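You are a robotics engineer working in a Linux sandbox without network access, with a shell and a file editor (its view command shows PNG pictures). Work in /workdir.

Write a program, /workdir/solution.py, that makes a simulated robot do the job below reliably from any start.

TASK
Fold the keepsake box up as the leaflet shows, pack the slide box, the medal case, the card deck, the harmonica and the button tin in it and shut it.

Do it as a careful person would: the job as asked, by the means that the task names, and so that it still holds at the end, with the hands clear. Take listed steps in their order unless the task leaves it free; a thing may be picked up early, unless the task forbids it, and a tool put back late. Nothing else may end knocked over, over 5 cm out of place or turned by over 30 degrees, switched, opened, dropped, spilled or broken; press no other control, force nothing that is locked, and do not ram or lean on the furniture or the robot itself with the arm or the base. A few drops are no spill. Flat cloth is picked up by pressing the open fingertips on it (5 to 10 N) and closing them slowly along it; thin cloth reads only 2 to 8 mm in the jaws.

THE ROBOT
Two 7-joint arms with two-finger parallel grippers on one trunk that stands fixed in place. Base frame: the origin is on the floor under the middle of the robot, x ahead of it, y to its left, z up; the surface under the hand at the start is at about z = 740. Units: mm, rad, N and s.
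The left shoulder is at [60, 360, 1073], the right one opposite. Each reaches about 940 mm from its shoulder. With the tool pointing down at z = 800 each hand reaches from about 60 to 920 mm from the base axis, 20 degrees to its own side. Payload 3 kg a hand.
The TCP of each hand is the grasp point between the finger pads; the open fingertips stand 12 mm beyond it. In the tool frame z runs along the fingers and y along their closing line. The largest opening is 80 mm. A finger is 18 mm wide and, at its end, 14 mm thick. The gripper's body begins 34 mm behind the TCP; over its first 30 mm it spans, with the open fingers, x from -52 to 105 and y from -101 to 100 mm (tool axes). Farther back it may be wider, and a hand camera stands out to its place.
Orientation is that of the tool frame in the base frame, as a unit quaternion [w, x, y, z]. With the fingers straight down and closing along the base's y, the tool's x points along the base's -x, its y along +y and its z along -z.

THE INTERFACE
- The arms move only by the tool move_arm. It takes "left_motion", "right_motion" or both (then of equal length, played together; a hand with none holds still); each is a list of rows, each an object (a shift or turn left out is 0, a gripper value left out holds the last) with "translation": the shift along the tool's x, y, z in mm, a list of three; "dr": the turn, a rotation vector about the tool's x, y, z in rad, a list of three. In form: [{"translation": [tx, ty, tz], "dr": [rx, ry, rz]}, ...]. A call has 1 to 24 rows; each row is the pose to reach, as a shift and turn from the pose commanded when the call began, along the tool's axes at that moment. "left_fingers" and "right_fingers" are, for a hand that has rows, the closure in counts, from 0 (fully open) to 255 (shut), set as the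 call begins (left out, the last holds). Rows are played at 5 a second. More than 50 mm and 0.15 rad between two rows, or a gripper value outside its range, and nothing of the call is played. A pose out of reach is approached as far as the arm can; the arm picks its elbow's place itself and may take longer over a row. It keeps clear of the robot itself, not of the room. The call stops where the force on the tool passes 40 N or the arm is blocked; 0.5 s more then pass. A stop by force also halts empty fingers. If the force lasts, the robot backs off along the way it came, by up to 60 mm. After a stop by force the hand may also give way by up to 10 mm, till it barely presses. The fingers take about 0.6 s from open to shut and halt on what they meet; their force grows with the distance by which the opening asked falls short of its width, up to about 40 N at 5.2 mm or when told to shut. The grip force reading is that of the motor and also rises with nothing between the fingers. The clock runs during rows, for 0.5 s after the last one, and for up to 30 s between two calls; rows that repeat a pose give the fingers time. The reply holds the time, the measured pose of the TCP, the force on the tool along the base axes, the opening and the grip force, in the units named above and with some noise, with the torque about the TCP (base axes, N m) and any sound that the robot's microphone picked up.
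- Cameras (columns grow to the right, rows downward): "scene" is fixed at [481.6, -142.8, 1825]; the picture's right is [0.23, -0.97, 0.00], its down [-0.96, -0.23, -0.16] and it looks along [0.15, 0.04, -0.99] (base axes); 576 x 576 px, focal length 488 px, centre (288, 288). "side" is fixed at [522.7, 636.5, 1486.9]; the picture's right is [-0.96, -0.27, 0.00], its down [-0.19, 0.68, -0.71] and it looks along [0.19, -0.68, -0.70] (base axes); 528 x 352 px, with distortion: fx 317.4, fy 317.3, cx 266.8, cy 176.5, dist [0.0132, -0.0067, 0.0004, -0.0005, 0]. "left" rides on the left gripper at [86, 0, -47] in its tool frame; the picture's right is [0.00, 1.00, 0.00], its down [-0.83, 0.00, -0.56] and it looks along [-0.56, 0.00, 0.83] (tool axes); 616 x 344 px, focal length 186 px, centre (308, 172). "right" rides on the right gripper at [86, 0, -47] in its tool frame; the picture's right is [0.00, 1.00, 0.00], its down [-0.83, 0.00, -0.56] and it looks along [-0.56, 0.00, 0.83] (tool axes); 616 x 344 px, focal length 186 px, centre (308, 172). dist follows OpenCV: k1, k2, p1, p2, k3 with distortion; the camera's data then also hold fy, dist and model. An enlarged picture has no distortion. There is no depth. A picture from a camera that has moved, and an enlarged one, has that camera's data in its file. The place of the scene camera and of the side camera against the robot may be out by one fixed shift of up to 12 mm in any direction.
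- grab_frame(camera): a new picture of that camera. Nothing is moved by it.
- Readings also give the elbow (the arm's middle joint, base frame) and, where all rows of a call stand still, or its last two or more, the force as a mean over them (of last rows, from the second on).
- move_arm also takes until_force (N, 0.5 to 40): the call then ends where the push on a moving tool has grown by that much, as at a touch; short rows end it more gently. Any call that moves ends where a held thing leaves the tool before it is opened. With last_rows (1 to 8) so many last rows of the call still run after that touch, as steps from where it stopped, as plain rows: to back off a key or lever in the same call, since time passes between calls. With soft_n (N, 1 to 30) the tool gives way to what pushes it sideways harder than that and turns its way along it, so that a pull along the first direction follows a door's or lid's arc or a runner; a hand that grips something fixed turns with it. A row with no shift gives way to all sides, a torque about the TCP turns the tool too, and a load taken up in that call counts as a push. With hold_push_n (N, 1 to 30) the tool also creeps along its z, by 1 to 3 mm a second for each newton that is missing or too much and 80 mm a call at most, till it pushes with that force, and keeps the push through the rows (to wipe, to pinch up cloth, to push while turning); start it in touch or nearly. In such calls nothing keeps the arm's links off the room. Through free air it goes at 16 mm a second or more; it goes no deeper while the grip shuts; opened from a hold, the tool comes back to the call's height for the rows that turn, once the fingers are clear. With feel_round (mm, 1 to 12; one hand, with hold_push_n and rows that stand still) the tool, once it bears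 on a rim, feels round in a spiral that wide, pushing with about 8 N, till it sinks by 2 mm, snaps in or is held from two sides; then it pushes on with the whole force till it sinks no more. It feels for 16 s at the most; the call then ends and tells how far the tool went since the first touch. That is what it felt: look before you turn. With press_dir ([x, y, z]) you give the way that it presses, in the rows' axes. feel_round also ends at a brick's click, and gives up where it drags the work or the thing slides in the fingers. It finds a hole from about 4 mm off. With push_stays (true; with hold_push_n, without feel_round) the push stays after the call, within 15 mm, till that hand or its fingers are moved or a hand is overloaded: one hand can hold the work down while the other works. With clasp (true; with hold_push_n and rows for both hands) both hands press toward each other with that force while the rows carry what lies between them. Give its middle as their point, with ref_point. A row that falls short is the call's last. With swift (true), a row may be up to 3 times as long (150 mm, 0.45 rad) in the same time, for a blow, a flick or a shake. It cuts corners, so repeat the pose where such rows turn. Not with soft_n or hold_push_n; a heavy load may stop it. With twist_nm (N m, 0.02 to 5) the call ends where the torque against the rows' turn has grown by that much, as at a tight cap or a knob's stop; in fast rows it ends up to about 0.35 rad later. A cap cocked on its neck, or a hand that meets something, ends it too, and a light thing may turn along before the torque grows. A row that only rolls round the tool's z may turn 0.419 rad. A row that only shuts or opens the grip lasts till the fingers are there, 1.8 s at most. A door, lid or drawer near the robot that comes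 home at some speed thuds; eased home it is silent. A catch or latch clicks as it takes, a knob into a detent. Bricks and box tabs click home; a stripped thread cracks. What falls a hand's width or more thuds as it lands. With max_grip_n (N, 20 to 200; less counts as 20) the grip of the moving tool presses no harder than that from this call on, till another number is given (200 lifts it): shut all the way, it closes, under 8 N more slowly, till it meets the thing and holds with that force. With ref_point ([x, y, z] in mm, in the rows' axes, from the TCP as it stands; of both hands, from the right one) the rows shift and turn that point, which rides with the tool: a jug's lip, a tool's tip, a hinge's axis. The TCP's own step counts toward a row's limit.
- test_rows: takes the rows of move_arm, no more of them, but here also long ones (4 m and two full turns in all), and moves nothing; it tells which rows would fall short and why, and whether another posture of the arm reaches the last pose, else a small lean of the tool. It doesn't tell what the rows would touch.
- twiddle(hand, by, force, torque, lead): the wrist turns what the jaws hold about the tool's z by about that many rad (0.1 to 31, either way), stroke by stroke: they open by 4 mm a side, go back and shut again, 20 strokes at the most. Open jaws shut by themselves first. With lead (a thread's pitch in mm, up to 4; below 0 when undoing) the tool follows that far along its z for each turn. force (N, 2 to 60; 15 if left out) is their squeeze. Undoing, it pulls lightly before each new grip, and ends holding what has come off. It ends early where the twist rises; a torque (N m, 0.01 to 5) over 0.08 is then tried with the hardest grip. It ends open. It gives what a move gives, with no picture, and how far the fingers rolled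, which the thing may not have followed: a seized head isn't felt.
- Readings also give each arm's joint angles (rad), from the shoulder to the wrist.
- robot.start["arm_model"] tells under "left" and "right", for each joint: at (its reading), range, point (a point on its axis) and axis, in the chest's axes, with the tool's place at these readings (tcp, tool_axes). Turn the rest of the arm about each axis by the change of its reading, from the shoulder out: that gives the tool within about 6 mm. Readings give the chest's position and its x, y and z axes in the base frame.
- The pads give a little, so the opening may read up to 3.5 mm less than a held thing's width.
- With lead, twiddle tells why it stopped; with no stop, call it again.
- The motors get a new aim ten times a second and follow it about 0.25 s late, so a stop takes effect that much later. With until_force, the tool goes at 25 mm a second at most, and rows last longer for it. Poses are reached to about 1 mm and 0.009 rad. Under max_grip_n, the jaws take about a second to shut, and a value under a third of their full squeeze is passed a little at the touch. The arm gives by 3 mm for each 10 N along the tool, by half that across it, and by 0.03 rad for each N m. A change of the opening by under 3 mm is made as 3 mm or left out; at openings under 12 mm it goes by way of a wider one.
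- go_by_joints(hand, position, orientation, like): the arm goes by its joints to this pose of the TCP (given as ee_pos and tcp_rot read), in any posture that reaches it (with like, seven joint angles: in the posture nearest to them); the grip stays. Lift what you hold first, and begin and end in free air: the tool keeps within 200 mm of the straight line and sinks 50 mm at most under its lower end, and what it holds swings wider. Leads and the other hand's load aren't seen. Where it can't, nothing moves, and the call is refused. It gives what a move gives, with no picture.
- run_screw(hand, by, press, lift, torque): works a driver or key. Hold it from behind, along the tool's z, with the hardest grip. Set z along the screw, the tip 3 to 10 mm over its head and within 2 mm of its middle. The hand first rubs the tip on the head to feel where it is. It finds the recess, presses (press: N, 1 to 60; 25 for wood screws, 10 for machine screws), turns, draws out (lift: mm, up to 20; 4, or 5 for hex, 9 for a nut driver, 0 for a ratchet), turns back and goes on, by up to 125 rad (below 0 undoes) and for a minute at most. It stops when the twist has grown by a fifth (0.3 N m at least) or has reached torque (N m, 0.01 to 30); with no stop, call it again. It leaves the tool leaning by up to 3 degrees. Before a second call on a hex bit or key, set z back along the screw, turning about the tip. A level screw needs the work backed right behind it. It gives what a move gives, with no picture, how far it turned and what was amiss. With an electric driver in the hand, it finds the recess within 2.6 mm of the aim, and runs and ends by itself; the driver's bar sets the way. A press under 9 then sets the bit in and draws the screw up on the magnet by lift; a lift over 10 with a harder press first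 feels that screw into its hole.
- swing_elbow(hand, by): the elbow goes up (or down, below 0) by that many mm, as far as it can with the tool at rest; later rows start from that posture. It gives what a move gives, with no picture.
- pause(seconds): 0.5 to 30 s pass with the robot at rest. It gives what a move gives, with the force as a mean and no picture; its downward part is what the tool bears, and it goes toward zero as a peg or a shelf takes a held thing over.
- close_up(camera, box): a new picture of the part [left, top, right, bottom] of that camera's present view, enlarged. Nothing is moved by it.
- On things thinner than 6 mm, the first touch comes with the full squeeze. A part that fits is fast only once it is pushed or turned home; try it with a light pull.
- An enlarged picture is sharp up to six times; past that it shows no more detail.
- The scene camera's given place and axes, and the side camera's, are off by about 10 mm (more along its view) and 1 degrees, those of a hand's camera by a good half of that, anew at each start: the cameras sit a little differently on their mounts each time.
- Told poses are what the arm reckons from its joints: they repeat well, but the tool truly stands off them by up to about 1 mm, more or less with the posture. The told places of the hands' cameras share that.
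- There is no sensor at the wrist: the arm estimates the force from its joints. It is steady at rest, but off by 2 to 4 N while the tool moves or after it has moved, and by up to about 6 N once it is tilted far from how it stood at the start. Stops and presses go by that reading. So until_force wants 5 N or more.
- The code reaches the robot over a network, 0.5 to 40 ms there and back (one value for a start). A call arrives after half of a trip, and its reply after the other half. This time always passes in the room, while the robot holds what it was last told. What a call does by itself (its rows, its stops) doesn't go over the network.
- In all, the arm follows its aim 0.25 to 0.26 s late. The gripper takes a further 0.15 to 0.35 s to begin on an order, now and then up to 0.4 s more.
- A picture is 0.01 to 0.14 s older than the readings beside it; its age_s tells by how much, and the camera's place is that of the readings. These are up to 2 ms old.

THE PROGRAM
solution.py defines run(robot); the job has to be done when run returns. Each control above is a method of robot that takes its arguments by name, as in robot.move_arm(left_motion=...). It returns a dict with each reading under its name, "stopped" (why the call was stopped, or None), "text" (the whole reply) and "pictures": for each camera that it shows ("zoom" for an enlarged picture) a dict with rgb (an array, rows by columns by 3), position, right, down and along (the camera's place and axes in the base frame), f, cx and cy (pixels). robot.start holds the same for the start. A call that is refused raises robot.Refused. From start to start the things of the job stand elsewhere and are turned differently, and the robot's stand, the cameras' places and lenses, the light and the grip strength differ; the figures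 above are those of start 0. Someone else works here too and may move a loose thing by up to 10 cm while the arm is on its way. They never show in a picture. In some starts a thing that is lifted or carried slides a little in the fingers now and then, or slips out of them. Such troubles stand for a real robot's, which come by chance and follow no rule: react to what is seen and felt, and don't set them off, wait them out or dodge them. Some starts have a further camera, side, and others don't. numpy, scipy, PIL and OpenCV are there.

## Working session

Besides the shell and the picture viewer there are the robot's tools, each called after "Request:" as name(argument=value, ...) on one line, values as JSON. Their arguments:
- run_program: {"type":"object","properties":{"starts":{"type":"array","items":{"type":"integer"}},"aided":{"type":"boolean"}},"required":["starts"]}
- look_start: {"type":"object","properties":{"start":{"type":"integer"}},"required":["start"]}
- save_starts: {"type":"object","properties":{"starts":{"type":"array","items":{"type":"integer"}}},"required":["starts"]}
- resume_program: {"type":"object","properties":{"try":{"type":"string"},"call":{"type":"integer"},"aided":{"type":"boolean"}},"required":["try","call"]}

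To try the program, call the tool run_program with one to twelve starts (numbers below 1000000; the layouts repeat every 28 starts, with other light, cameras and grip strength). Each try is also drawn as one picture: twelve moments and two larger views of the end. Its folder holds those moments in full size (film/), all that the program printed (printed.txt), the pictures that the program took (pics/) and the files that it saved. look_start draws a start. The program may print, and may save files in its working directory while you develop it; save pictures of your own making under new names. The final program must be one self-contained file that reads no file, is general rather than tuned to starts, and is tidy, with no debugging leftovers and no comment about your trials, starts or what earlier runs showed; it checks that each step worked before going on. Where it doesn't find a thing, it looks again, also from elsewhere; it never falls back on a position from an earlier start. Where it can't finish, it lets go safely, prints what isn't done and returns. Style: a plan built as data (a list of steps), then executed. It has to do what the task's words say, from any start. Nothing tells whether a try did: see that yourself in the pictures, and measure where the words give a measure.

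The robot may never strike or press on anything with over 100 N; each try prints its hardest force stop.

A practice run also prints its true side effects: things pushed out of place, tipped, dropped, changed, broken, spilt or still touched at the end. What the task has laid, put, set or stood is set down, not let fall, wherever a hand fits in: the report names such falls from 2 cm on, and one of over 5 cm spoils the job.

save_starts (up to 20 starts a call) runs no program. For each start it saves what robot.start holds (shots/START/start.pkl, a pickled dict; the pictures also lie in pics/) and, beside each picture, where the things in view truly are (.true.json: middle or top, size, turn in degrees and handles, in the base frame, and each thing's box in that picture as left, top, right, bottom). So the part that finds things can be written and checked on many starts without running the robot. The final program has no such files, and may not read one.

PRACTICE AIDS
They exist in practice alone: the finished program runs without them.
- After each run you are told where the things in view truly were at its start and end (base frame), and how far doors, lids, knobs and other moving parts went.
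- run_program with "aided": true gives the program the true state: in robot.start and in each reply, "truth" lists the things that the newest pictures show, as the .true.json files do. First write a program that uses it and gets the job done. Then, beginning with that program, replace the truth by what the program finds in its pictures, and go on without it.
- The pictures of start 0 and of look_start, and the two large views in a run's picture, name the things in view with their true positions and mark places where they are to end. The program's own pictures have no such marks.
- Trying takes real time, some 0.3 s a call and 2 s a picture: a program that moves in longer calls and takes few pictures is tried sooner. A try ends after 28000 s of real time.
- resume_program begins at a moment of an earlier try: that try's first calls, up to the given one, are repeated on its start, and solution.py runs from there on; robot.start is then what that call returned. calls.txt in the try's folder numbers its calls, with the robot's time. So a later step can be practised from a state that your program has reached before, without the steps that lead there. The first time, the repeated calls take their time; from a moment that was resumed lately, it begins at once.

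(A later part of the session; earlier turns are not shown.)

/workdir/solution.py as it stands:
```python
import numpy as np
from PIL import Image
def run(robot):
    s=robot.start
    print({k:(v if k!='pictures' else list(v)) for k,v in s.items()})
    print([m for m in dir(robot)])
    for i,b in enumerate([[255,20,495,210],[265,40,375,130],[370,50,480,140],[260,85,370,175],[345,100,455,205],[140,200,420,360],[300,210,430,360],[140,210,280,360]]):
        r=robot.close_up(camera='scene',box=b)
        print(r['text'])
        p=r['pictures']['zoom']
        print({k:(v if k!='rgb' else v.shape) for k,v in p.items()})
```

```bash
cd /workdir; mkdir -p tmp; cat > tmp/mont.py <<'EOF'
import pickle,numpy as np,json,glob,cv2
from PIL import Image
ims=[]
for s in range(14):
    d=pickle.load(open(f'shots/{s}/start.pkl','rb'))
    im=d['pictures']['scene']['rgb'].copy()
    print(s,im.shape,list(d['pictures']),d['left_ee_pos'],d['right_ee_pos'],d['chest position'],d['pictures']['scene']['position'],d['pictures']['scene']['f'], d['pictures']['left']['f'],d['pictures']['left']['rgb'].shape)
    T={}
    for f in glob.glob(f'shots/{s}/pics/*.true.json'):
        for t in json.load(open(f))['things']: T[t['name']]=t
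    for n,t in T.items():
        if 'size' in t: print('   ',n,t.get('centre',t.get('top')),t['size'],t['yaw'])
    im=cv2.resize(im,(480,480));cv2.putText(im,str(s),(5,25),0,1,(255,0,0),2)
    ims.append(im)
ims+= [np.zeros_like(ims[0])]*2
Image.fromarray(np.vstack([np.hstack(ims[i*4:i*4+4]) for i in range(2)])).save('tmp/m1.png')
Image.fromarray(np.vstack([np.hstack(ims[i*4:i*4+4]) for i in range(2,4)])).save('tmp/m2.png')
EOF
python3 tmp/mont.py
```

```text
0 (576, 576, 3) ['scene', 'right', 'left', 'side'] [518.7, 47.4, 993.6] [511.5, -408.9, 1075.4] [0.2, 0.0, 1073.1] [ 481.6 -142.8 1825. ] 487.6 186.4 (344, 616, 3)
    keepsake box [678.0, -171.0, 741.0] [203.0, 213.0, 3.0] 12.0
    slide box [614.0, 346.0, 750.0] [75.0, 54.0, 21.0] 165.0
    keepsake box inside [678.0, -169.0, 743.0] [176.0, 176.0] 12.0
    medal case [750.0, 326.0, 750.0] [70.0, 44.0, 20.0] -110.0
    card deck [568.0, -459.0, 749.0] [88.0, 56.0, 18.0] -84.0
    harmonica [729.0, -497.0, 749.0] [100.0, 27.0, 19.0] 48.0
    button tin [844.0, -459.0, 750.0] [50.0, 50.0, 20.0] 35.0
1 (576, 576, 3) ['scene', 'right', 'left', 'side'] [610.1, 215.6, 1059.0] [267.5, -587.2, 1090.3] [0.0, -0.1, 1073.1] [ 490.1  -71.7 1983.7] 615.1 186.4 (344, 616, 3)
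    keepsake box [689.0, -36.0, 741.0] [203.0, 213.0, 3.0] 12.0
    slide box [917.0, 278.0, 750.0] [75.0, 54.0, 21.0] 58.0
    keepsake box inside [689.0, -34.0, 743.0] [176.0, 176.0] 12.0
    medal case [760.0, 401.0, 750.0] [70.0, 44.0, 20.0] 126.0
    card deck [915.0, -325.0, 749.0] [88.0, 56.0, 18.0] -56.0
    harmonica [703.0, -341.0, 749.0] [100.0, 27.0, 19.0] 74.0
    button tin [820.0, -409.0, 750.0] [50.0, 50.0, 20.0] 87.0
2 (576, 576, 3) ['scene', 'right', 'left', 'side'] [560.5, 142.5, 1011.6] [515.8, -354.3, 978.0] [-0.1, 0.1, 1072.9] [ 714.6  -60.4 1854.8] 457.8 186.4 (344, 616, 3)
    keepsake box [610.0, -154.0, 741.0] [203.0, 213.0, 3.0] 26.0
    slide box [736.0, 324.0, 750.0] [75.0, 54.0, 21.0] -146.0
    keepsake box inside [609.0, -152.0, 743.0] [176.0, 176.0] 26.0
    medal case [879.0, 244.0, 750.0] [70.0, 44.0, 20.0] -155.0
    card deck [602.0, -518.0, 749.0] [88.0, 56.0, 18.0] -129.0
    harmonica [862.0, -377.0, 749.0] [100.0, 27.0, 19.0] -111.0
    button tin [717.0, -435.0, 750.0] [50.0, 50.0, 20.0] -92.0
3 (576, 576, 3) ['scene', 'right', 'left', 'side'] [584.1, 340.1, 1020.3] [520.5, -133.5, 993.7] [0.1, 0.0, 1073.1] [ 862.5  236.1 1823.1] 576.5 186.4 (344, 616, 3)
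    keepsake box [671.0, 14.0, 741.0] [203.0, 213.0, 3.0] -13.0
    slide box [556.0, 502.0, 750.0] [75.0, 54.0, 21.0] 146.0
    keepsake box inside [671.0, 16.0, 743.0] [176.0, 176.0] -13.0
    medal case [727.0, 562.0, 750.0] [70.0, 44.0, 20.0] -13.0
    card deck [598.0, -293.0, 749.0] [88.0, 56.0, 18.0] -10.0
    harmonica [734.0, -314.0, 749.0] [100.0, 27.0, 19.0] 112.0
    button tin [853.0, -152.0, 750.0] [50.0, 50.0, 20.0] -177.0
4 (576, 576, 3) ['scene', 'right', 'left', 'side'] [575.1, 221.9, 986.0] [482.2, -208.2, 1068.3] [-0.0, 0.1, 1073.0] [ 436.7 -165.3 1911.3] 472.9 186.4 (344, 616, 3)
    keepsake box [668.0, -31.0, 741.0] [203.0, 213.0, 3.0] 21.0
    slide box [533.0, 497.0, 750.0] [75.0, 54.0, 21.0] -84.0
    keepsake box inside [667.0, -30.0, 743.0] [176.0, 176.0] 21.0
    medal case [787.0, 420.0, 750.0] [70.0, 44.0, 20.0] 131.0
    card deck [508.0, -417.0, 749.0] [88.0, 56.0, 18.0] -95.0
    harmonica [592.0, -393.0, 749.0] [100.0, 27.0, 19.0] -106.0
    button tin [616.0, -288.0, 750.0] [50.0, 50.0, 20.0] -158.0
5 (576, 576, 3) ['scene', 'right', 'left', 'side'] [477.9, 82.1, 1041.3] [460.2, -252.5, 985.1] [-0.1, -0.0, 1072.9] [ 671.9  -80.3 1841.7] 560.6 186.4 (344, 616, 3)
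    keepsake box [604.0, -97.0, 741.0] [203.0, 213.0, 3.0] -6.0
    slide box [520.0, 317.0, 750.0] [75.0, 54.0, 21.0] -32.0
    keepsake box inside [604.0, -95.0, 743.0] [176.0, 176.0] -6.0
    medal case [684.0, 371.0, 750.0] [70.0, 44.0, 20.0] -71.0
    card deck [502.0, -373.0, 749.0] [88.0, 56.0, 18.0] -84.0
    harmonica [858.0, -383.0, 749.0] [100.0, 27.0, 19.0] 59.0
    button tin [606.0, -476.0, 750.0] [50.0, 50.0, 20.0] -9.0
6 (576, 576, 3) ['scene', 'right', 'left', 'side'] [488.3, 161.2, 1018.6] [474.4, -261.9, 1015.4] [-0.2, 0.0, 1073.0] [ 429.2  -65.3 1873. ] 512.6 186.4 (344, 616, 3)
    keepsake box [662.0, -60.0, 741.0] [203.0, 213.0, 3.0] 18.0
    slide box [568.0, 487.0, 750.0] [75.0, 54.0, 21.0] 12.0
    keepsake box inside [662.0, -58.0, 743.0] [176.0, 176.0] 18.0
    medal case [788.0, 392.0, 750.0] [70.0, 44.0, 20.0] -133.0
    card deck [542.0, -384.0, 749.0] [88.0, 56.0, 18.0] -47.0
    harmonica [697.0, -488.0, 749.0] [100.0, 27.0, 19.0] 52.0
    button tin [748.0, -371.0, 750.0] [50.0, 50.0, 20.0] -124.0
7 (576, 576, 3) ['scene', 'right', 'left', 'side'] [652.4, 244.2, 986.3] [531.4, -271.1, 995.0] [-0.1, 0.1, 1073.0] [ 433.4    5.5 1898.6] 502.2 186.4 (344, 616, 3)
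    keepsake box [644.0, -73.0, 741.0] [203.0, 213.0, 3.0] -16.0
    slide box [607.0, 364.0, 750.0] [75.0, 54.0, 21.0] 142.0
    keepsake box inside [644.0, -71.0, 743.0] [176.0, 176.0] -16.0
    medal case [882.0, 461.0, 750.0] [70.0, 44.0, 20.0] -152.0
    card deck [563.0, -369.0, 749.0] [88.0, 56.0, 18.0] -25.0
    harmonica [747.0, -418.0, 749.0] [100.0, 27.0, 19.0] 15.0
    button tin [903.0, -253.0, 750.0] [50.0, 50.0, 20.0] 36.0
8 (576, 576, 3) ['scene', 'right', 'left', 'side'] [548.0, 238.8, 1016.3] [452.1, -248.2, 975.6] [0.1, -0.1, 1072.9] [ 417.7 -145.2 1878.7] 527.5 186.4 (344, 616, 3)
    keepsake box [633.0, -10.0, 741.0] [203.0, 213.0, 3.0] 8.0
    slide box [917.0, 392.0, 750.0] [75.0, 54.0, 21.0] -144.0
    keepsake box inside [633.0, -8.0, 743.0] [176.0, 176.0] 8.0
    medal case [715.0, 524.0, 750.0] [70.0, 44.0, 20.0] 117.0
    card deck [579.0, -421.0, 749.0] [88.0, 56.0, 18.0] 144.0
    harmonica [792.0, -394.0, 749.0] [100.0, 27.0, 19.0] 56.0
    button tin [554.0, -308.0, 750.0] [50.0, 50.0, 20.0] 148.0
9 (576, 576, 3) ['scene', 'right', 'left', 'side'] [605.0, 117.5, 1078.0] [456.8, -304.1, 1039.0] [0.1, 0.2, 1073.0] [ 406.5 -347.6 1852. ] 530.8 186.4 (344, 616, 3)
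    keepsake box [686.0, -140.0, 741.0] [203.0, 213.0, 3.0] 17.0
    slide box [682.0, 366.0, 750.0] [75.0, 54.0, 21.0] 25.0
    keepsake box inside [685.0, -138.0, 743.0] [176.0, 176.0] 17.0
    medal case [798.0, 274.0, 750.0] [70.0, 44.0, 20.0] -54.0
    card deck [608.0, -513.0, 749.0] [88.0, 56.0, 18.0] -35.0
    harmonica [704.0, -427.0, 749.0] [100.0, 27.0, 19.0] 4.0
    button tin [855.0, -440.0, 750.0] [50.0, 50.0, 20.0] 39.0
10 (576, 576, 3) ['scene', 'right', 'left', 'side'] [563.9, 133.0, 1038.9] [509.7, -303.8, 1005.2] [0.1, -0.1, 1073.0] [ 437.1 -114.2 1932. ] 511.2 186.4 (344, 616, 3)
    keepsake box [622.0, -43.0, 741.0] [203.0, 213.0, 3.0] -4.0
    slide box [656.0, 464.0, 750.0] [75.0, 54.0, 21.0] 52.0
    keepsake box inside [622.0, -42.0, 743.0] [176.0, 176.0] -4.0
    medal case [811.0, 419.0, 750.0] [70.0, 44.0, 20.0] -10.0
    card deck [537.0, -503.0, 749.0] [88.0, 56.0, 18.0] -175.0
    harmonica [652.0, -360.0, 749.0] [100.0, 27.0, 19.0] 114.0
    button tin [883.0, -291.0, 750.0] [50.0, 50.0, 20.0] -138.0
11 (576, 576, 3) ['scene', 'right', 'left', 'side'] [538.6, 168.8, 1062.9] [501.3, -213.1, 1067.0] [0.0, -0.0, 1072.9] [ 744.2 -238.9 1836.8] 456.0 186.4 (344, 616, 3)
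    keepsake box [648.0, -28.0, 741.0] [203.0, 213.0, 3.0] 12.0
    slide box [778.0, 350.0, 750.0] [75.0, 54.0, 21.0] 24.0
    keepsake box inside [647.0, -26.0, 743.0] [176.0, 176.0] 12.0
    medal case [816.0, 471.0, 750.0] [70.0, 44.0, 20.0] 131.0
    card deck [936.0, -364.0, 749.0] [88.0, 56.0, 18.0] -176.0
    harmonica [667.0, -432.0, 749.0] [100.0, 27.0, 19.0] 163.0
    button tin [753.0, -316.0, 750.0] [50.0, 50.0, 20.0] -52.0
12 (576, 576, 3) ['scene', 'right', 'left', 'side'] [514.2, 178.7, 1015.2] [601.8, -287.1, 1023.1] [0.0, -0.1, 1073.1] [ 411.5  193.9 1852.2] 495.0 186.4 (344, 616, 3)
    keepsake box [708.0, 6.0, 741.0] [203.0, 213.0, 3.0] -173.0
    slide box [570.0, 421.0, 750.0] [75.0, 54.0, 21.0] 119.0
    keepsake box inside [708.0, 4.0, 743.0] [176.0, 176.0] -173.0
    medal case [722.0, 385.0, 750.0] [70.0, 44.0, 20.0] 34.0
    card deck [524.0, -358.0, 749.0] [88.0, 56.0, 18.0] 102.0
    harmonica [511.0, -193.0, 749.0] [100.0, 27.0, 19.0] 77.0
    button tin [907.0, -398.0, 750.0] [50.0, 50.0, 20.0] 85.0
13 (576, 576, 3) ['scene', 'right', 'left', 'side'] [655.0, 215.4, 1025.0] [531.3, -287.5, 1042.4] [-0.1, 0.0, 1073.0] [ 363.4   56.3 1853.7] 430.5 186.4 (344, 616, 3)
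    keepsake box [662.0, -2.0, 741.0] [203.0, 213.0, 3.0] 4.0
    slide box [644.0, 477.0, 750.0] [75.0, 54.0, 21.0] 56.0
    keepsake box inside [662.0, -1.0, 743.0] [176.0, 176.0] 4.0
    medal case [775.0, 505.0, 750.0] [70.0, 44.0, 20.0] -126.0
    card deck [663.0, -400.0, 749.0] [88.0, 56.0, 18.0] 33.0
    harmonica [857.0, -293.0, 749.0] [100.0, 27.0, 19.0] -40.0
    button tin [776.0, -458.0, 750.0] [50.0, 50.0, 20.0] -173.0
```

View /workdir/tmp/m1.png

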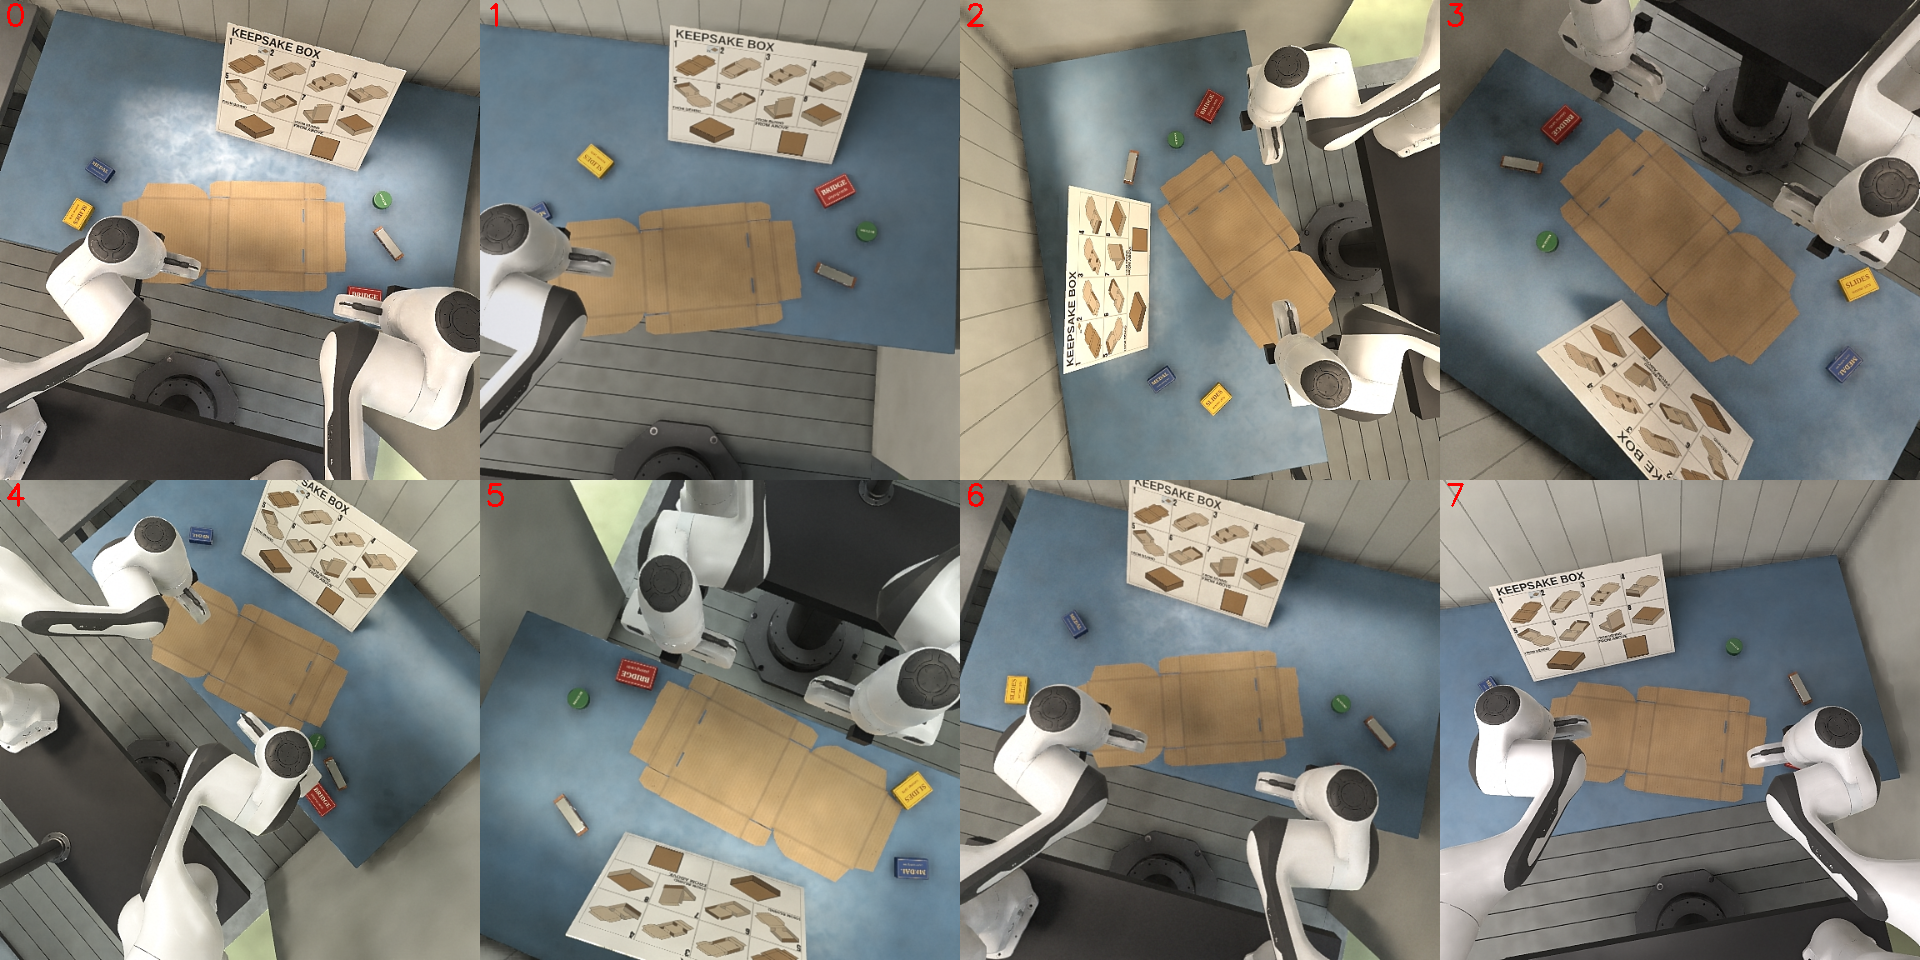

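View /workdir/tmp/m2.png

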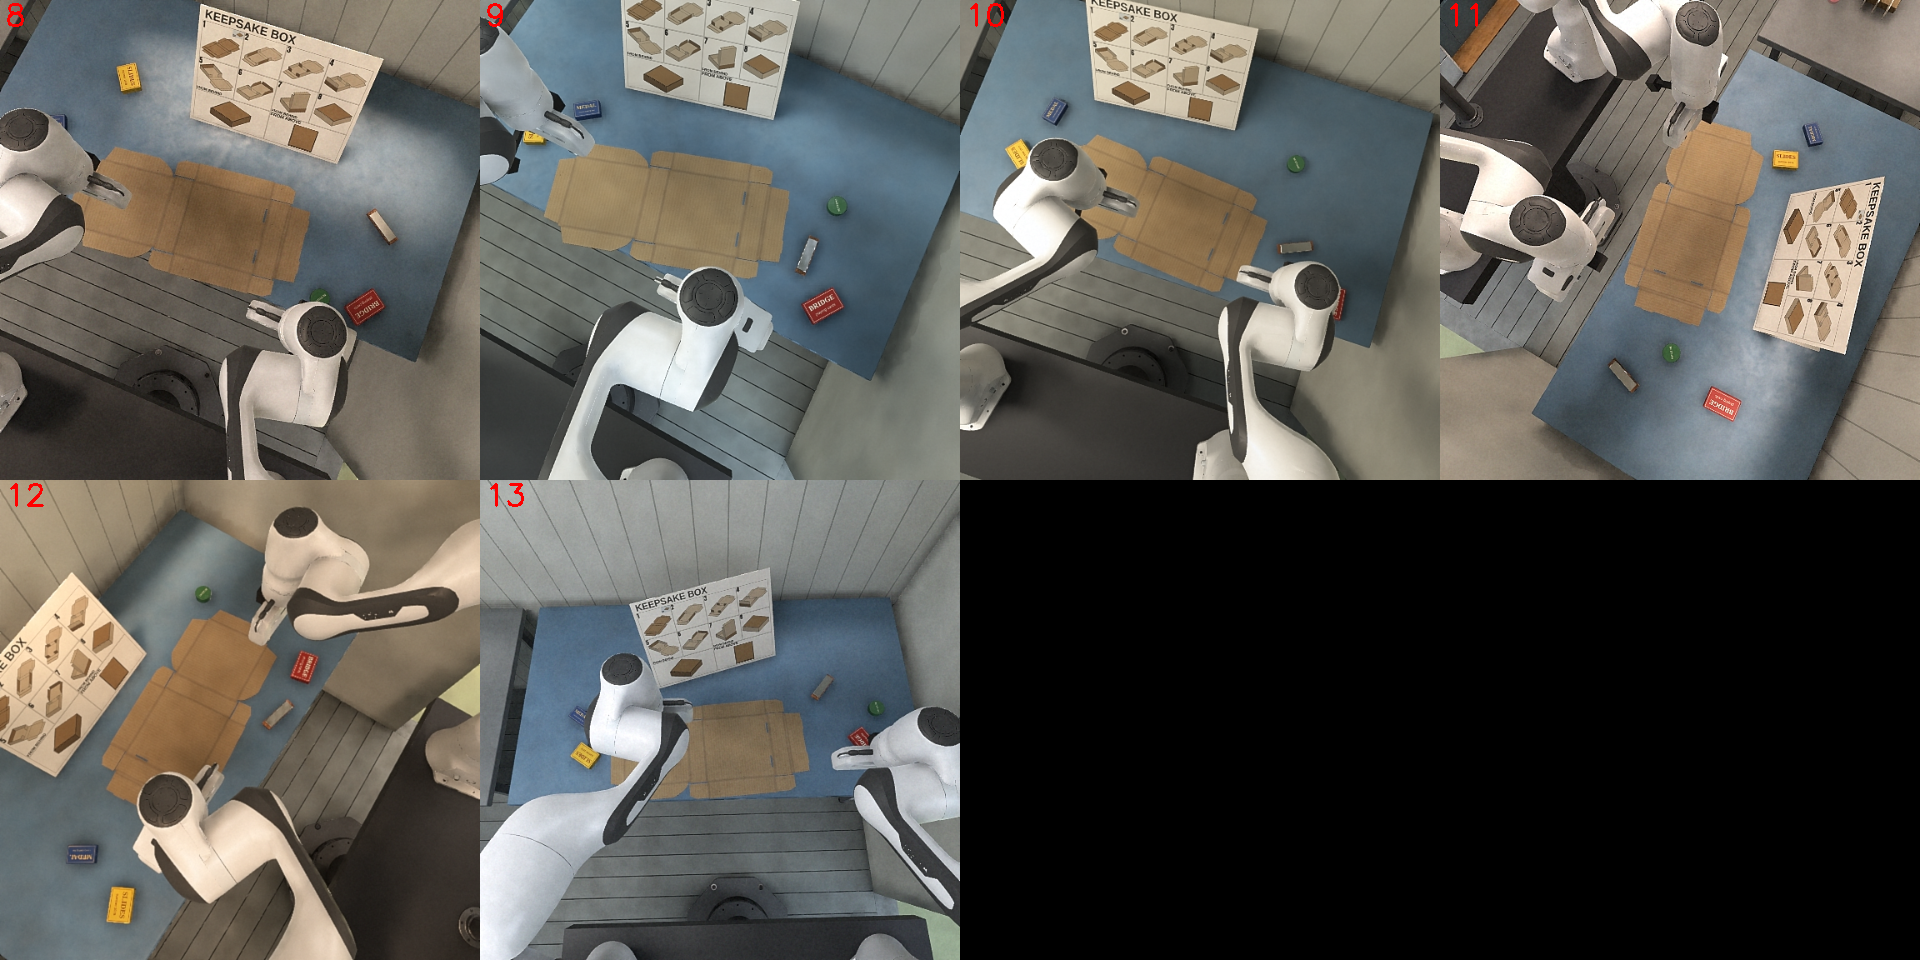

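```bash
cd /workdir; cat > tmp/geo.py <<'EOF'
import pickle,numpy as np,json,glob,cv2,collections
acc=collections.defaultdict(lambda: collections.defaultdict(list))
for s in list(range(14))+list(range(28,42)):
    T={}
    for f in glob.glob(f'shots/{s}/pics/*.true.json'):
        for t in json.load(open(f))['things']: T[t['name']]=t
    b=T['keepsake box'];c=np.array(b['centre']);a=np.radians(b['yaw'])
    # refine yaw
    if 'keepsake box lid' in T:
        d=np.array(T['keepsake box lid']['centre'])-c
    R=np.array([[np.cos(a),-np.sin(a),0],[np.sin(a),np.cos(a),0],[0,0,1]])
    print(s,b['centre'],b['yaw'],len(T),[n[13:] for n in T if n.startswith('keep')])
    for n,t in T.items():
        if n.startswith('keepsake box '):
            for k in ('centre','pivot','top'):
                if k in t: acc[n][k].append(R.T@(np.array(t[k])-c))
            if 'handles' in t: acc[n]['h'].append(R.T@(np.array(t['handles'][0])-c))
            if 'axis' in t: acc[n]['axis'].append(R.T@np.array(t['axis']))
            if 'shut_open' in t: acc[n]['so'].append(t['shut_open'])
for n,v in acc.items():
    print(n,{k:np.round(np.mean(x,0),1).tolist() for k,x in v.items()},len(list(v.values())[0]))
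EOF
python3 tmp/geo.py
```

```text
0 [678.0, -171.0, 741.0] 12.0 16 ['', 'inside', 'left lid wing', 'lid', 'left back ear', 'back wall', 'lid flap', 'right lid wing', 'left front ear', 'left side', 'right back ear']
1 [689.0, -36.0, 741.0] 12.0 16 ['', 'inside', 'lid', 'left lid wing', 'lid flap', 'back wall', 'right lid wing', 'left back ear', 'right back ear', 'left side', 'right side']
2 [610.0, -154.0, 741.0] 26.0 16 ['', 'inside', 'left front ear', 'right lid wing', 'left side', 'lid', 'front wall', 'wall top', 'inner wall', 'lid flap', 'right back ear']
3 [671.0, 14.0, 741.0] -13.0 16 ['', 'inside', 'left front ear', 'inner wall', 'wall top', 'front wall', 'left lid wing', 'left side', 'lid', 'left back ear', 'lid flap']
4 [668.0, -31.0, 741.0] 21.0 16 ['', 'inside', 'lid', 'lid flap', 'right lid wing', 'left lid wing', 'back wall', 'right back ear', 'left back ear', 'left front ear', 'left side']
5 [604.0, -97.0, 741.0] -6.0 16 ['', 'inside', 'left front ear', 'wall top', 'inner wall', 'front wall', 'left side', 'left back ear', 'left lid wing', 'back wall', 'lid']
6 [662.0, -60.0, 741.0] 18.0 16 ['', 'inside', 'left lid wing', 'lid', 'left front ear', 'left back ear', 'lid flap', 'back wall', 'left side', 'right lid wing', 'front wall']
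7 [644.0, -73.0, 741.0] -16.0 16 ['', 'inside', 'left lid wing', 'inner wall', 'lid', 'wall top', 'lid flap', 'front wall', 'left front ear', 'left back ear', 'back wall']
8 [633.0, -10.0, 741.0] 8.0 16 ['', 'inside', 'left front ear', 'lid', 'left lid wing', 'lid flap', 'back wall', 'left back ear', 'inner wall', 'wall top', 'right lid wing']
9 [686.0, -140.0, 741.0] 17.0 16 ['', 'inside', 'left front ear', 'lid', 'left side', 'lid flap', 'right lid wing', 'left lid wing', 'back wall', 'right back ear', 'left back ear']
10 [622.0, -43.0, 741.0] -4.0 16 ['', 'inside', 'inner wall', 'left front ear', 'wall top', 'left back ear', 'back wall', 'front wall', 'left lid wing', 'lid', 'left side']
11 [648.0, -28.0, 741.0] 12.0 16 ['', 'inside', 'left lid wing', 'left front ear', 'lid', 'left back ear', 'back wall', 'left side', 'lid flap', 'wall top', 'front wall']
12 [708.0, 6.0, 741.0] -173.0 16 ['', 'inside', 'right lid wing', 'right front ear', 'lid', 'right back ear', 'inner wall', 'wall top', 'front wall', 'lid flap', 'right side']
13 [662.0, -2.0, 741.0] 4.0 16 ['', 'inside', 'lid', 'back wall', 'right lid wing', 'left lid wing', 'right back ear', 'left back ear', 'lid flap', 'left front ear', 'inner wall']
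28 [678.0, -171.0, 741.0] 12.0 14 ['', 'inside', 'left lid wing', 'lid flap', 'lid', 'left back ear', 'back wall', 'right lid wing', 'right back ear']
29 [689.0, -36.0, 741.0] 12.0 16 ['', 'inside', 'left back ear', 'left lid wing', 'back wall', 'lid', 'left front ear', 'left side', 'lid flap', 'right lid wing', 'right back ear']
30 [610.0, -154.0, 741.0] 26.0 16 ['', 'inside', 'lid', 'left front ear', 'left lid wing', 'back wall', 'left back ear', 'right lid wing', 'lid flap', 'wall top', 'inner wall']
31 [671.0, 14.0, 741.0] -13.0 16 ['', 'inside', 'inner wall', 'wall top', 'front wall', 'left front ear', 'right front ear', 'left side', 'left lid wing', 'right side', 'left back ear']
32 [668.0, -31.0, 741.0] 21.0 16 ['', 'inside', 'left front ear', 'left side', 'left lid wing', 'lid', 'left back ear', 'back wall', 'front wall', 'lid flap', 'wall top']
33 [604.0, -97.0, 741.0] -6.0 16 ['', 'inside', 'left lid wing', 'left back ear', 'lid', 'back wall', 'lid flap', 'right lid wing', 'left side', 'left front ear', 'right back ear']
34 [662.0, -60.0, 741.0] 18.0 16 ['', 'inside', 'left lid wing', 'lid', 'left back ear', 'lid flap', 'back wall', 'right lid wing', 'left front ear', 'right back ear', 'left side']
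35 [644.0, -73.0, 741.0] -16.0 16 ['', 'inside', 'inner wall', 'wall top', 'front wall', 'right front ear', 'left lid wing', 'left back ear', 'left front ear', 'lid', 'back wall']
36 [633.0, -10.0, 741.0] 8.0 16 ['', 'inside', 'left front ear', 'inner wall', 'wall top', 'lid', 'front wall', 'back wall', 'left lid wing', 'right lid wing', 'left back ear']
37 [686.0, -140.0, 741.0] 17.0 16 ['', 'inside', 'left front ear', 'lid flap', 'lid', 'right lid wing', 'left side', 'inner wall', 'wall top', 'front wall', 'left lid wing']
38 [622.0, -43.0, 741.0] -4.0 16 ['', 'inside', 'inner wall', 'wall top', 'front wall', 'left front ear', 'right front ear', 'left lid wing', 'left back ear', 'lid', 'lid flap']
39 [648.0, -28.0, 741.0] 12.0 16 ['', 'inside', 'inner wall', 'wall top', 'left front ear', 'front wall', 'lid', 'right lid wing', 'back wall', 'right back ear', 'lid flap']
40 [708.0, 6.0, 741.0] -173.0 16 ['', 'inside', 'right front ear', 'inner wall', 'wall top', 'front wall', 'right lid wing', 'right back ear', 'right side', 'lid', 'lid flap']
41 [662.0, -2.0, 741.0] 4.0 16 ['', 'inside', 'left lid wing', 'left back ear', 'lid', 'inner wall', 'wall top', 'front wall', 'back wall', 'left front ear', 'lid flap']
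keepsake box inside {'top': [-0.1, 1.8, 2.0]} 28
keepsake box left lid wing {'centre': [-117.6, 262.6, 0.0], 'pivot': [-97.5, 259.1, 0.0], 'h': [-132.3, 274.1, 0.0], 'axis': [-0.0, 1.0, 0.0], 'so': [90.0, 0.0]} 24
keepsake box lid {'centre': [-0.3, 259.3, 0.0], 'pivot': [-0.1, 157.6, 0.0], 'axis': [1.0, 0.0, 0.0], 'so': [90.0, 0.0]} 27
keepsake box left back ear {'centre': [-127.2, 131.7, 0.0], 'pivot': [-127.9, 102.9, 0.0], 'h': [-117.0, 153.7, 0.0], 'axis': [1.0, 0.0, 0.0], 'so': [90.0, 0.0]} 23
keepsake box back wall {'centre': [-0.1, 132.2, 0.0], 'pivot': [-0.0, 106.5, 0.0], 'axis': [1.0, 0.0, 0.0], 'so': [90.0, 0.0]} 21
keepsake box lid flap {'centre': [-0.2, 381.7, 0.0], 'pivot': [-0.2, 360.5, 0.0], 'h': [-0.3, 395.5, 0.0], 'axis': [1.0, 0.0, 0.0], 'so': [90.0, 0.0]} 23
keepsake box right lid wing {'centre': [117.0, 262.9, 0.0], 'pivot': [96.6, 259.8, 0.0], 'h': [131.7, 274.8, 0.0], 'axis': [0.0, -1.0, 0.0], 'so': [90.0, 0.0]} 18
keepsake box left front ear {'centre': [-127.1, -132.6, 0.0], 'pivot': [-127.8, -103.3, 0.0], 'h': [-116.7, -155.3, 0.0], 'axis': [-1.0, -0.0, 0.0], 'so': [90.0, 0.0]} 24
keepsake box left side {'centre': [-127.2, -0.3, 0.0], 'pivot': [-101.6, -0.1, 0.0], 'axis': [-0.0, 1.0, 0.0], 'so': [90.0, 0.0]} 16
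keepsake box right back ear {'centre': [126.9, 131.7, 0.0], 'pivot': [127.9, 103.2, 0.0], 'h': [122.9, 153.9, 0.0], 'axis': [1.0, -0.0, 0.0], 'so': [90.0, 0.0]} 13
keepsake box right side {'centre': [127.2, 0.3, 0.0], 'pivot': [101.8, 0.4, 0.0], 'axis': [0.0, -1.0, 0.0], 'so': [90.0, 0.0]} 4
keepsake box front wall {'centre': [0.0, -132.2, 0.0], 'pivot': [-0.1, -106.5, 0.0], 'axis': [-1.0, -0.0, 0.0], 'so': [90.0, 0.0]} 17
keepsake box wall top {'centre': [0.0, -161.0, 0.0], 'pivot': [-0.1, -157.6, 0.0], 'axis': [-1.0, 0.0, 0.0], 'so': [90.0, 0.0]} 18
keepsake box inner wall {'centre': [-0.1, -189.5, 0.0], 'pivot': [-0.2, -164.1, 0.0], 'h': [-0.1, -206.7, 0.0], 'axis': [-1.0, 0.0, 0.0], 'so': [90.0, 0.0]} 17
keepsake box right front ear {'centre': [126.7, -132.5, 0.0], 'pivot': [127.4, -103.3, 0.0], 'h': [122.5, -155.2, 0.0], 'axis': [-1.0, 0.0, 0.0], 'so': [90.0, 0.0]} 5
```

```bash
cd /workdir
mkdir -p dev; cat > dev/lib.py <<'EOF'
import numpy as np, time
from scipy.spatial.transform import Rotation as Rot
np.set_printoptions(precision=1,suppress=True,linewidth=160)
def rz(a): return Rot.from_euler('z',a,degrees=True).as_matrix()
def rv(axis,a): 
    axis=np.array(axis,float); return Rot.from_rotvec(axis/np.linalg.norm(axis)*np.radians(a)).as_matrix()
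DOWN=np.diag([-1.,1.,-1.])
def quat2R(q): return Rot.from_quat([q[1],q[2],q[3],q[0]]).as_matrix()
def R2quat(R):
    q=Rot.from_matrix(R).as_quat(); return [float(q[3]),float(q[0]),float(q[1]),float(q[2])]
HANDS=('left','right')
class Bot:
    def __init__(s,robot):
        s.r=robot; s.last=robot.start; s.cmd={}; s.truth={}; s.n=0
        s.take(robot.start)
        for h in HANDS: s.cmd[h]=s.pose(h)
    def take(s,r):
        if 'left_ee_pos' in r: s.last=r
        for t in r.get('truth',[]) or []: s.truth[t['name']]=t
        s.fresh={t['name']:t for t in r.get('truth',[]) or []}
        return r
    def call(s,name,**kw):
        s.n+=1
        return s.take(getattr(s.r,name)(**kw))
    def pose(s,h): return np.array(s.last[h+'_ee_pos'],float),quat2R(s.last[h+'_tcp_rot'])
    def force(s,h): return np.array(s.last[h+'_contact_force'],float)
    def gap(s,h): return s.last[h+'_finger_gap']
    def interp(s,paths,step,astep):
        hs=list(paths); cur={h:s.cmd[h] for h in hs}; out={h:[] for h in hs}
        for k in range(len(paths[hs[0]])):
            n=1
            for h in hs:
                p,R=paths[h][k]
                n=max(n,int(np.ceil(np.linalg.norm(p-cur[h][0])/step-1e-6)),int(np.ceil(Rot.from_matrix(cur[h][1].T@R).magnitude()/astep-1e-6)))
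            for h in hs:
                p,R=paths[h][k]; p0,R0=cur[h]; w=Rot.from_matrix(R0.T@R).as_rotvec()
                for i in range(1,n+1): out[h].append((p0+(p-p0)*i/n,R0@Rot.from_rotvec(w*i/n).as_matrix()))
                cur[h]=(np.array(p,float),R)
        return out
    def rows(s,h,poses):
        p0,R0=s.cmd[h]
        return [{'translation':[float(v) for v in R0.T@(p-p0)],'dr':[float(v) for v in Rot.from_matrix(R0.T@R).as_rotvec()]} for p,R in poses]
    def move(s,paths,grip=None,step=45,astep=0.14,**kw):
        paths={h:[(np.array(p,float),R) for p,R in v] for h,v in paths.items()}
        P=s.interp(paths,step,astep); N=len(next(iter(P.values())))
        for i in range(0,N,20):
            a=dict(kw)
            for h in P:
                a[h+'_motion']=s.rows(h,P[h][i:i+20])
                if grip and h in grip: a[h+'_fingers']=int(round(255*(1-grip[h]/80)))
            r=s.call('move_arm',**a)
            if r['stopped'] or 'hold_push_n' in kw or 'soft_n' in kw:
                for h in P: s.cmd[h]=s.pose(h)
                if r['stopped']:
                    print('  [stop]',r['stopped']); return r
            else:
                for h in P: s.cmd[h]=P[h][i:i+20][-1]
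        return r
    def go(s,h,p,R=None,gap=None,**kw):
        return s.move({h:[(p,s.cmd[h][1] if R is None else R)]},None if gap is None else {h:gap},**kw)
    def st(s,tag,h):
        p,R=s.pose(h)
        print(f'#{s.n} {tag} {h} p',p,'err',p-s.cmd[h][0],'F',s.force(h),'gap',s.gap(h),'t',s.last['time_s'])
    def angles(s):
        return {n[13:]:t['now'] for n,t in s.fresh.items() if 'now' in t}
EOF
cat > dev/e1.py <<'EOF'
def run(robot):
    b=Bot(robot)
    t0=time.time()
    r=b.move({'left':[([450,350,1000],DOWN)],'right':[([620,-200,900],DOWN)]},{'left':0,'right':0})
    print(time.time()-t0,r['text'],list(r['pictures']))
    b.st('a','left');b.st('a','right')
    # look at right hand from left
    Rl=rv([1,0,0],-70)@rz(-90)@DOWN
    print(Rl)
    r=b.go('left',[620,0,900],Rl)
    b.st('a','left')
    r=b.call('close_up',camera='left',box=[200,20,420,240]);print(r['text'])
    r=b.go('right',[620,-200,900],rz(90)@DOWN)
    r=b.call('close_up',camera='left',box=[200,20,420,240])
    r=b.go('right',[620,-200,900],gap=80)
    r=b.call('close_up',camera='left',box=[200,20,420,240])
    r=b.call('grab_frame',camera='scene');print(r['text'],list(r))
    r=b.call('test_rows',right_motion=[{'translation':[-500,0,0]}]);print(r['text'],list(r))
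    print(time.time()-t0)
EOF
cat > dev/b.sh <<'EOF'
#!/bin/bash
cd /workdir/dev; cat lib.py "$@" > ../solution.py; python3 -m py_compile ../solution.py
EOF
chmod +x dev/b.sh; dev/b.sh e1.py; python3 -c "
import pkgutil;print([m.name for m in pkgutil.iter_modules() if 'site-packages' in str(m.module_finder.path) or 'dist-packages' in str(m.module_finder.path)])"
```

```text
['OpenGL', 'PIL', 'absl', 'etils', 'fsspec', 'glfw', 'importlib_resources', 'mujoco', 'numpy', 'scipy', 'typing_extensions', 'zipp']
```

Request:
run_program(starts=[0], aided=true)

```text
start 0: the program ran to its end; ended at 12 s after 9 calls; force stops 0; side effects: none; picture: runs/004_start0/film.png
truly, at the start (base frame, mm): keepsake box middle [678.0, -171.0, 741.0], turned 12.0 degrees; slide box middle [614.0, 346.0, 750.0], turned 165.0 degrees; keepsake box inside top [678.0, -169.0, 743.0], turned 12.0 degrees; medal case middle [750.0, 326.0, 750.0], turned -110.0 degrees; card deck middle [568.0, -459.0, 749.0], turned -84.0 degrees; harmonica middle [729.0, -497.0, 749.0], turned 48.0 degrees; button tin middle [844.0, -459.0, 750.0], turned 35.0 degrees; keepsake box left lid wing middle [510.0, 63.0, 741.0], turned to 0.0 degrees (shut 90.0, open 0.0); keepsake box lid middle [626.0, 83.0, 741.0], turned to 0.0 degrees (shut 90.0, open 0.0); keepsake box left back ear middle [527.0, -68.0, 741.0], turned to 0.0 degrees (shut 90.0, open 0.0); keepsake box back wall middle [652.0, -41.0, 741.0], turned to -0.0 degrees (shut 90.0, open 0.0); keepsake box lid flap middle [601.0, 203.0, 741.0], turned to 0.0 degrees (shut 90.0, open 0.0); keepsake box right lid wing middle [740.0, 110.0, 741.0], turned to 0.0 degrees (shut 90.0, open 0.0); keepsake box left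 front ear middle [581.0, -326.0, 741.0], turned to -0.0 degrees (shut 90.0, open 0.0); keepsake box left side middle [554.0, -197.0, 741.0], turned to 0.0 degrees (shut 90.0, open 0.0); keepsake box right back ear middle [776.0, -16.0, 741.0], turned to 0.0 degrees (shut 90.0, open 0.0)
truly, at the end (base frame, mm): keepsake box middle [678.0, -171.0, 741.0], turned 12.0 degrees; slide box middle [614.0, 346.0, 750.0], turned 165.0 degrees; keepsake box inside top [678.0, -169.0, 743.0], turned 12.0 degrees; medal case middle [750.0, 326.0, 750.0], turned -110.0 degrees; card deck middle [568.0, -459.0, 749.0], turned -84.0 degrees; harmonica middle [729.0, -497.0, 749.0], turned 48.0 degrees; button tin middle [844.0, -459.0, 750.0], turned 35.0 degrees; keepsake box back wall middle [652.0, -41.0, 741.0], turned to -0.0 degrees (shut 90.0, open 0.0); keepsake box left side middle [554.0, -197.0, 741.0], turned to 0.0 degrees (shut 90.0, open 0.0); keepsake box lid middle [626.0, 83.0, 741.0], turned to 0.0 degrees (shut 90.0, open 0.0); keepsake box left back ear middle [527.0, -68.0, 741.0], turned to 0.0 degrees (shut 90.0, open 0.0); keepsake box left lid wing middle [510.0, 63.0, 741.0], turned to 0.0 degrees (shut 90.0, open 0.0); keepsake box front wall middle [705.0, -300.0, 741.0], turned to -0.0 degrees (shut 90.0, open 0.0); keepsake box left front ear middle [581.0, -326.0, 741.0], turned to -0.0 degrees (shut 90.0, open 0.0); keepsake box right back ear middle [776.0, -16.0, 741.0], turned to 0.0 degrees (shut 90.0, open 0.0); keepsake box wall top middle [711.0, -329.0, 741.0], turned to -0.0 degrees (shut 90.0, open 0.0)
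truly, parts that move: keepsake box left lid wing turns from 90 (shut) to 0 (open) degrees: 0 at the start, 0 to 0 on the way, 0 at the end; keepsake box lid turns from 90 (shut) to 0 (open) degrees: 0 at the start, 0 to 0 on the way, 0 at the end; keepsake box left back ear turns from 90 (shut) to 0 (open) degrees: 0 at the start, 0 to 0 on the way, 0 at the end; keepsake box back wall turns from 90 (shut) to 0 (open) degrees: -0 at the start, -0 to -0 on the way, -0 at the end; keepsake box lid flap turns from 90 (shut) to 0 (open) degrees: 0 at the start, 0 to 0 on the way, 0 at the end; keepsake box right lid wing turns from 90 (shut) to 0 (open) degrees: 0 at the start, 0 to 0 on the way, 0 at the end; keepsake box left front ear turns from 90 (shut) to 0 (open) degrees: -0 at the start, -0 to -0 on the way, -0 at the end; keepsake box left side turns from 90 (shut) to 0 (open) degrees: 0 at the start, 0 to 0 on the way, 0 at the end
1.3697245121002197 time_s: 2.7
left_ee_pos: [450.4, 348.0, 999.9]
left_tcp_rot: [0.001, 0.001, 1.0, 0.0]
left_contact_force: [-0.2, 0.4, -0.5]
left_wrist_torque: [-0.1, -0.02, 0.15]
left_finger_gap: 0.0
left_finger_force: 27.7
left_joint angles: [0.182, -0.386, -0.154, 2.669, -0.075, 0.855, 0.087]
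left_elbow: [20.0, 380.0, 1396.0]
right_ee_pos: [620.1, -200.8, 900.3]
right_tcp_rot: [0.001, 0.002, 1.0, -0.002]
right_contact_force: [-1.8, -0.1, 0.1]
right_wrist_torque: [-0.01, -0.09, -0.08]
right_finger_gap: 0.0
right_finger_force: 28.8
right_joint angles: [0.093, 0.339, 0.188, 2.098, -0.099, 0.712, 0.349]
right_elbow: [238.9, -327.9, 1343.9]
left joints allow a turn about the tool's z of: [4.363, -2.793]
right joints allow a turn about the tool's z of: [1.92, -4.538]
chest position: [0.2, 0.1, 1073.1]
chest axes: [[1.0, 0.0001, 0.0], [-0.0001, 1.0, -0.0001], [0.0, 0.0001, 1.0]] []
#1 a left p [450.4 348.  999.9] err [ 0.4 -2.  -0.1] F [-0.2  0.4 -0.5] gap 0.0 t 2.7
#1 a right p [ 620.1 -200.8  900.3] err [ 0.1 -0.8  0.3] F [-1.8 -0.1  0.1] gap 0.0 t 2.7
[[-0.   1.   0. ]
 [ 0.3  0.  -0.9]
 [-0.9 -0.  -0.3]]
#2 a left p [620.1  -0.  900. ] err [ 0.1 -0.   0. ] F [-0.9 -3.2 -0.4] gap 0.0 t 6.8
1.56 times; it has an f, cx and cy of its own
taken ['stopped', 'text', 'taken', 'truth', 'pictures']
right hand would fall short: row 1 (row 1: the arm would meet the other arm; short by 248.0 mm and 0.0 rad; no clear posture reaches the last pose from here) ['stopped', 'text', 'right hand would fall short', 'truth', 'pictures']
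8.78572130203247
```

```bash
cd /workdir; cat > dev/mont.py <<'EOF'
#!/usr/bin/env python3
# mont.py out cols width files...
import sys,cv2,numpy as np,os
out,cols,w=sys.argv[1],int(sys.argv[2]),int(sys.argv[3]); ims=[]
for f in sys.argv[4:]:
    im=cv2.imread(f); h=int(im.shape[0]*w/im.shape[1]); im=cv2.resize(im,(w,h),interpolation=cv2.INTER_AREA if w<im.shape[1] else cv2.INTER_CUBIC)
    cv2.putText(im,os.path.basename(f)[:-4],(3,14),0,0.5,(0,0,255),1); ims.append(im)
rows=[]
for i in range(0,len(ims),cols):
    r=ims[i:i+cols]; H=max(x.shape[0] for x in r)
    r=[np.pad(x,((0,H-x.shape[0]),(0,0),(0,0))) for x in r]+[np.zeros((H,w,3),np.uint8)]*(cols-len(r))
    rows.append(np.hstack(r))
cv2.imwrite(out,np.vstack(rows))
EOF
chmod +x dev/mont.py; ls runs/004_start0/pics; dev/mont.py tmp/m.png 2 600 runs/004_start0/pics/00[1-9]*.png; python3 -c "import mujoco;print(mujoco.__version__)"
```

```text
000_left.json
000_left.png
000_right.json
000_right.png
000_scene.json
000_scene.png
000_side.json
000_side.png
004_zoom.json
004_zoom.png
006_zoom.json
006_zoom.png
009_zoom.json
009_zoom.png
010_scene.json
010_scene.png
3.10.0
```

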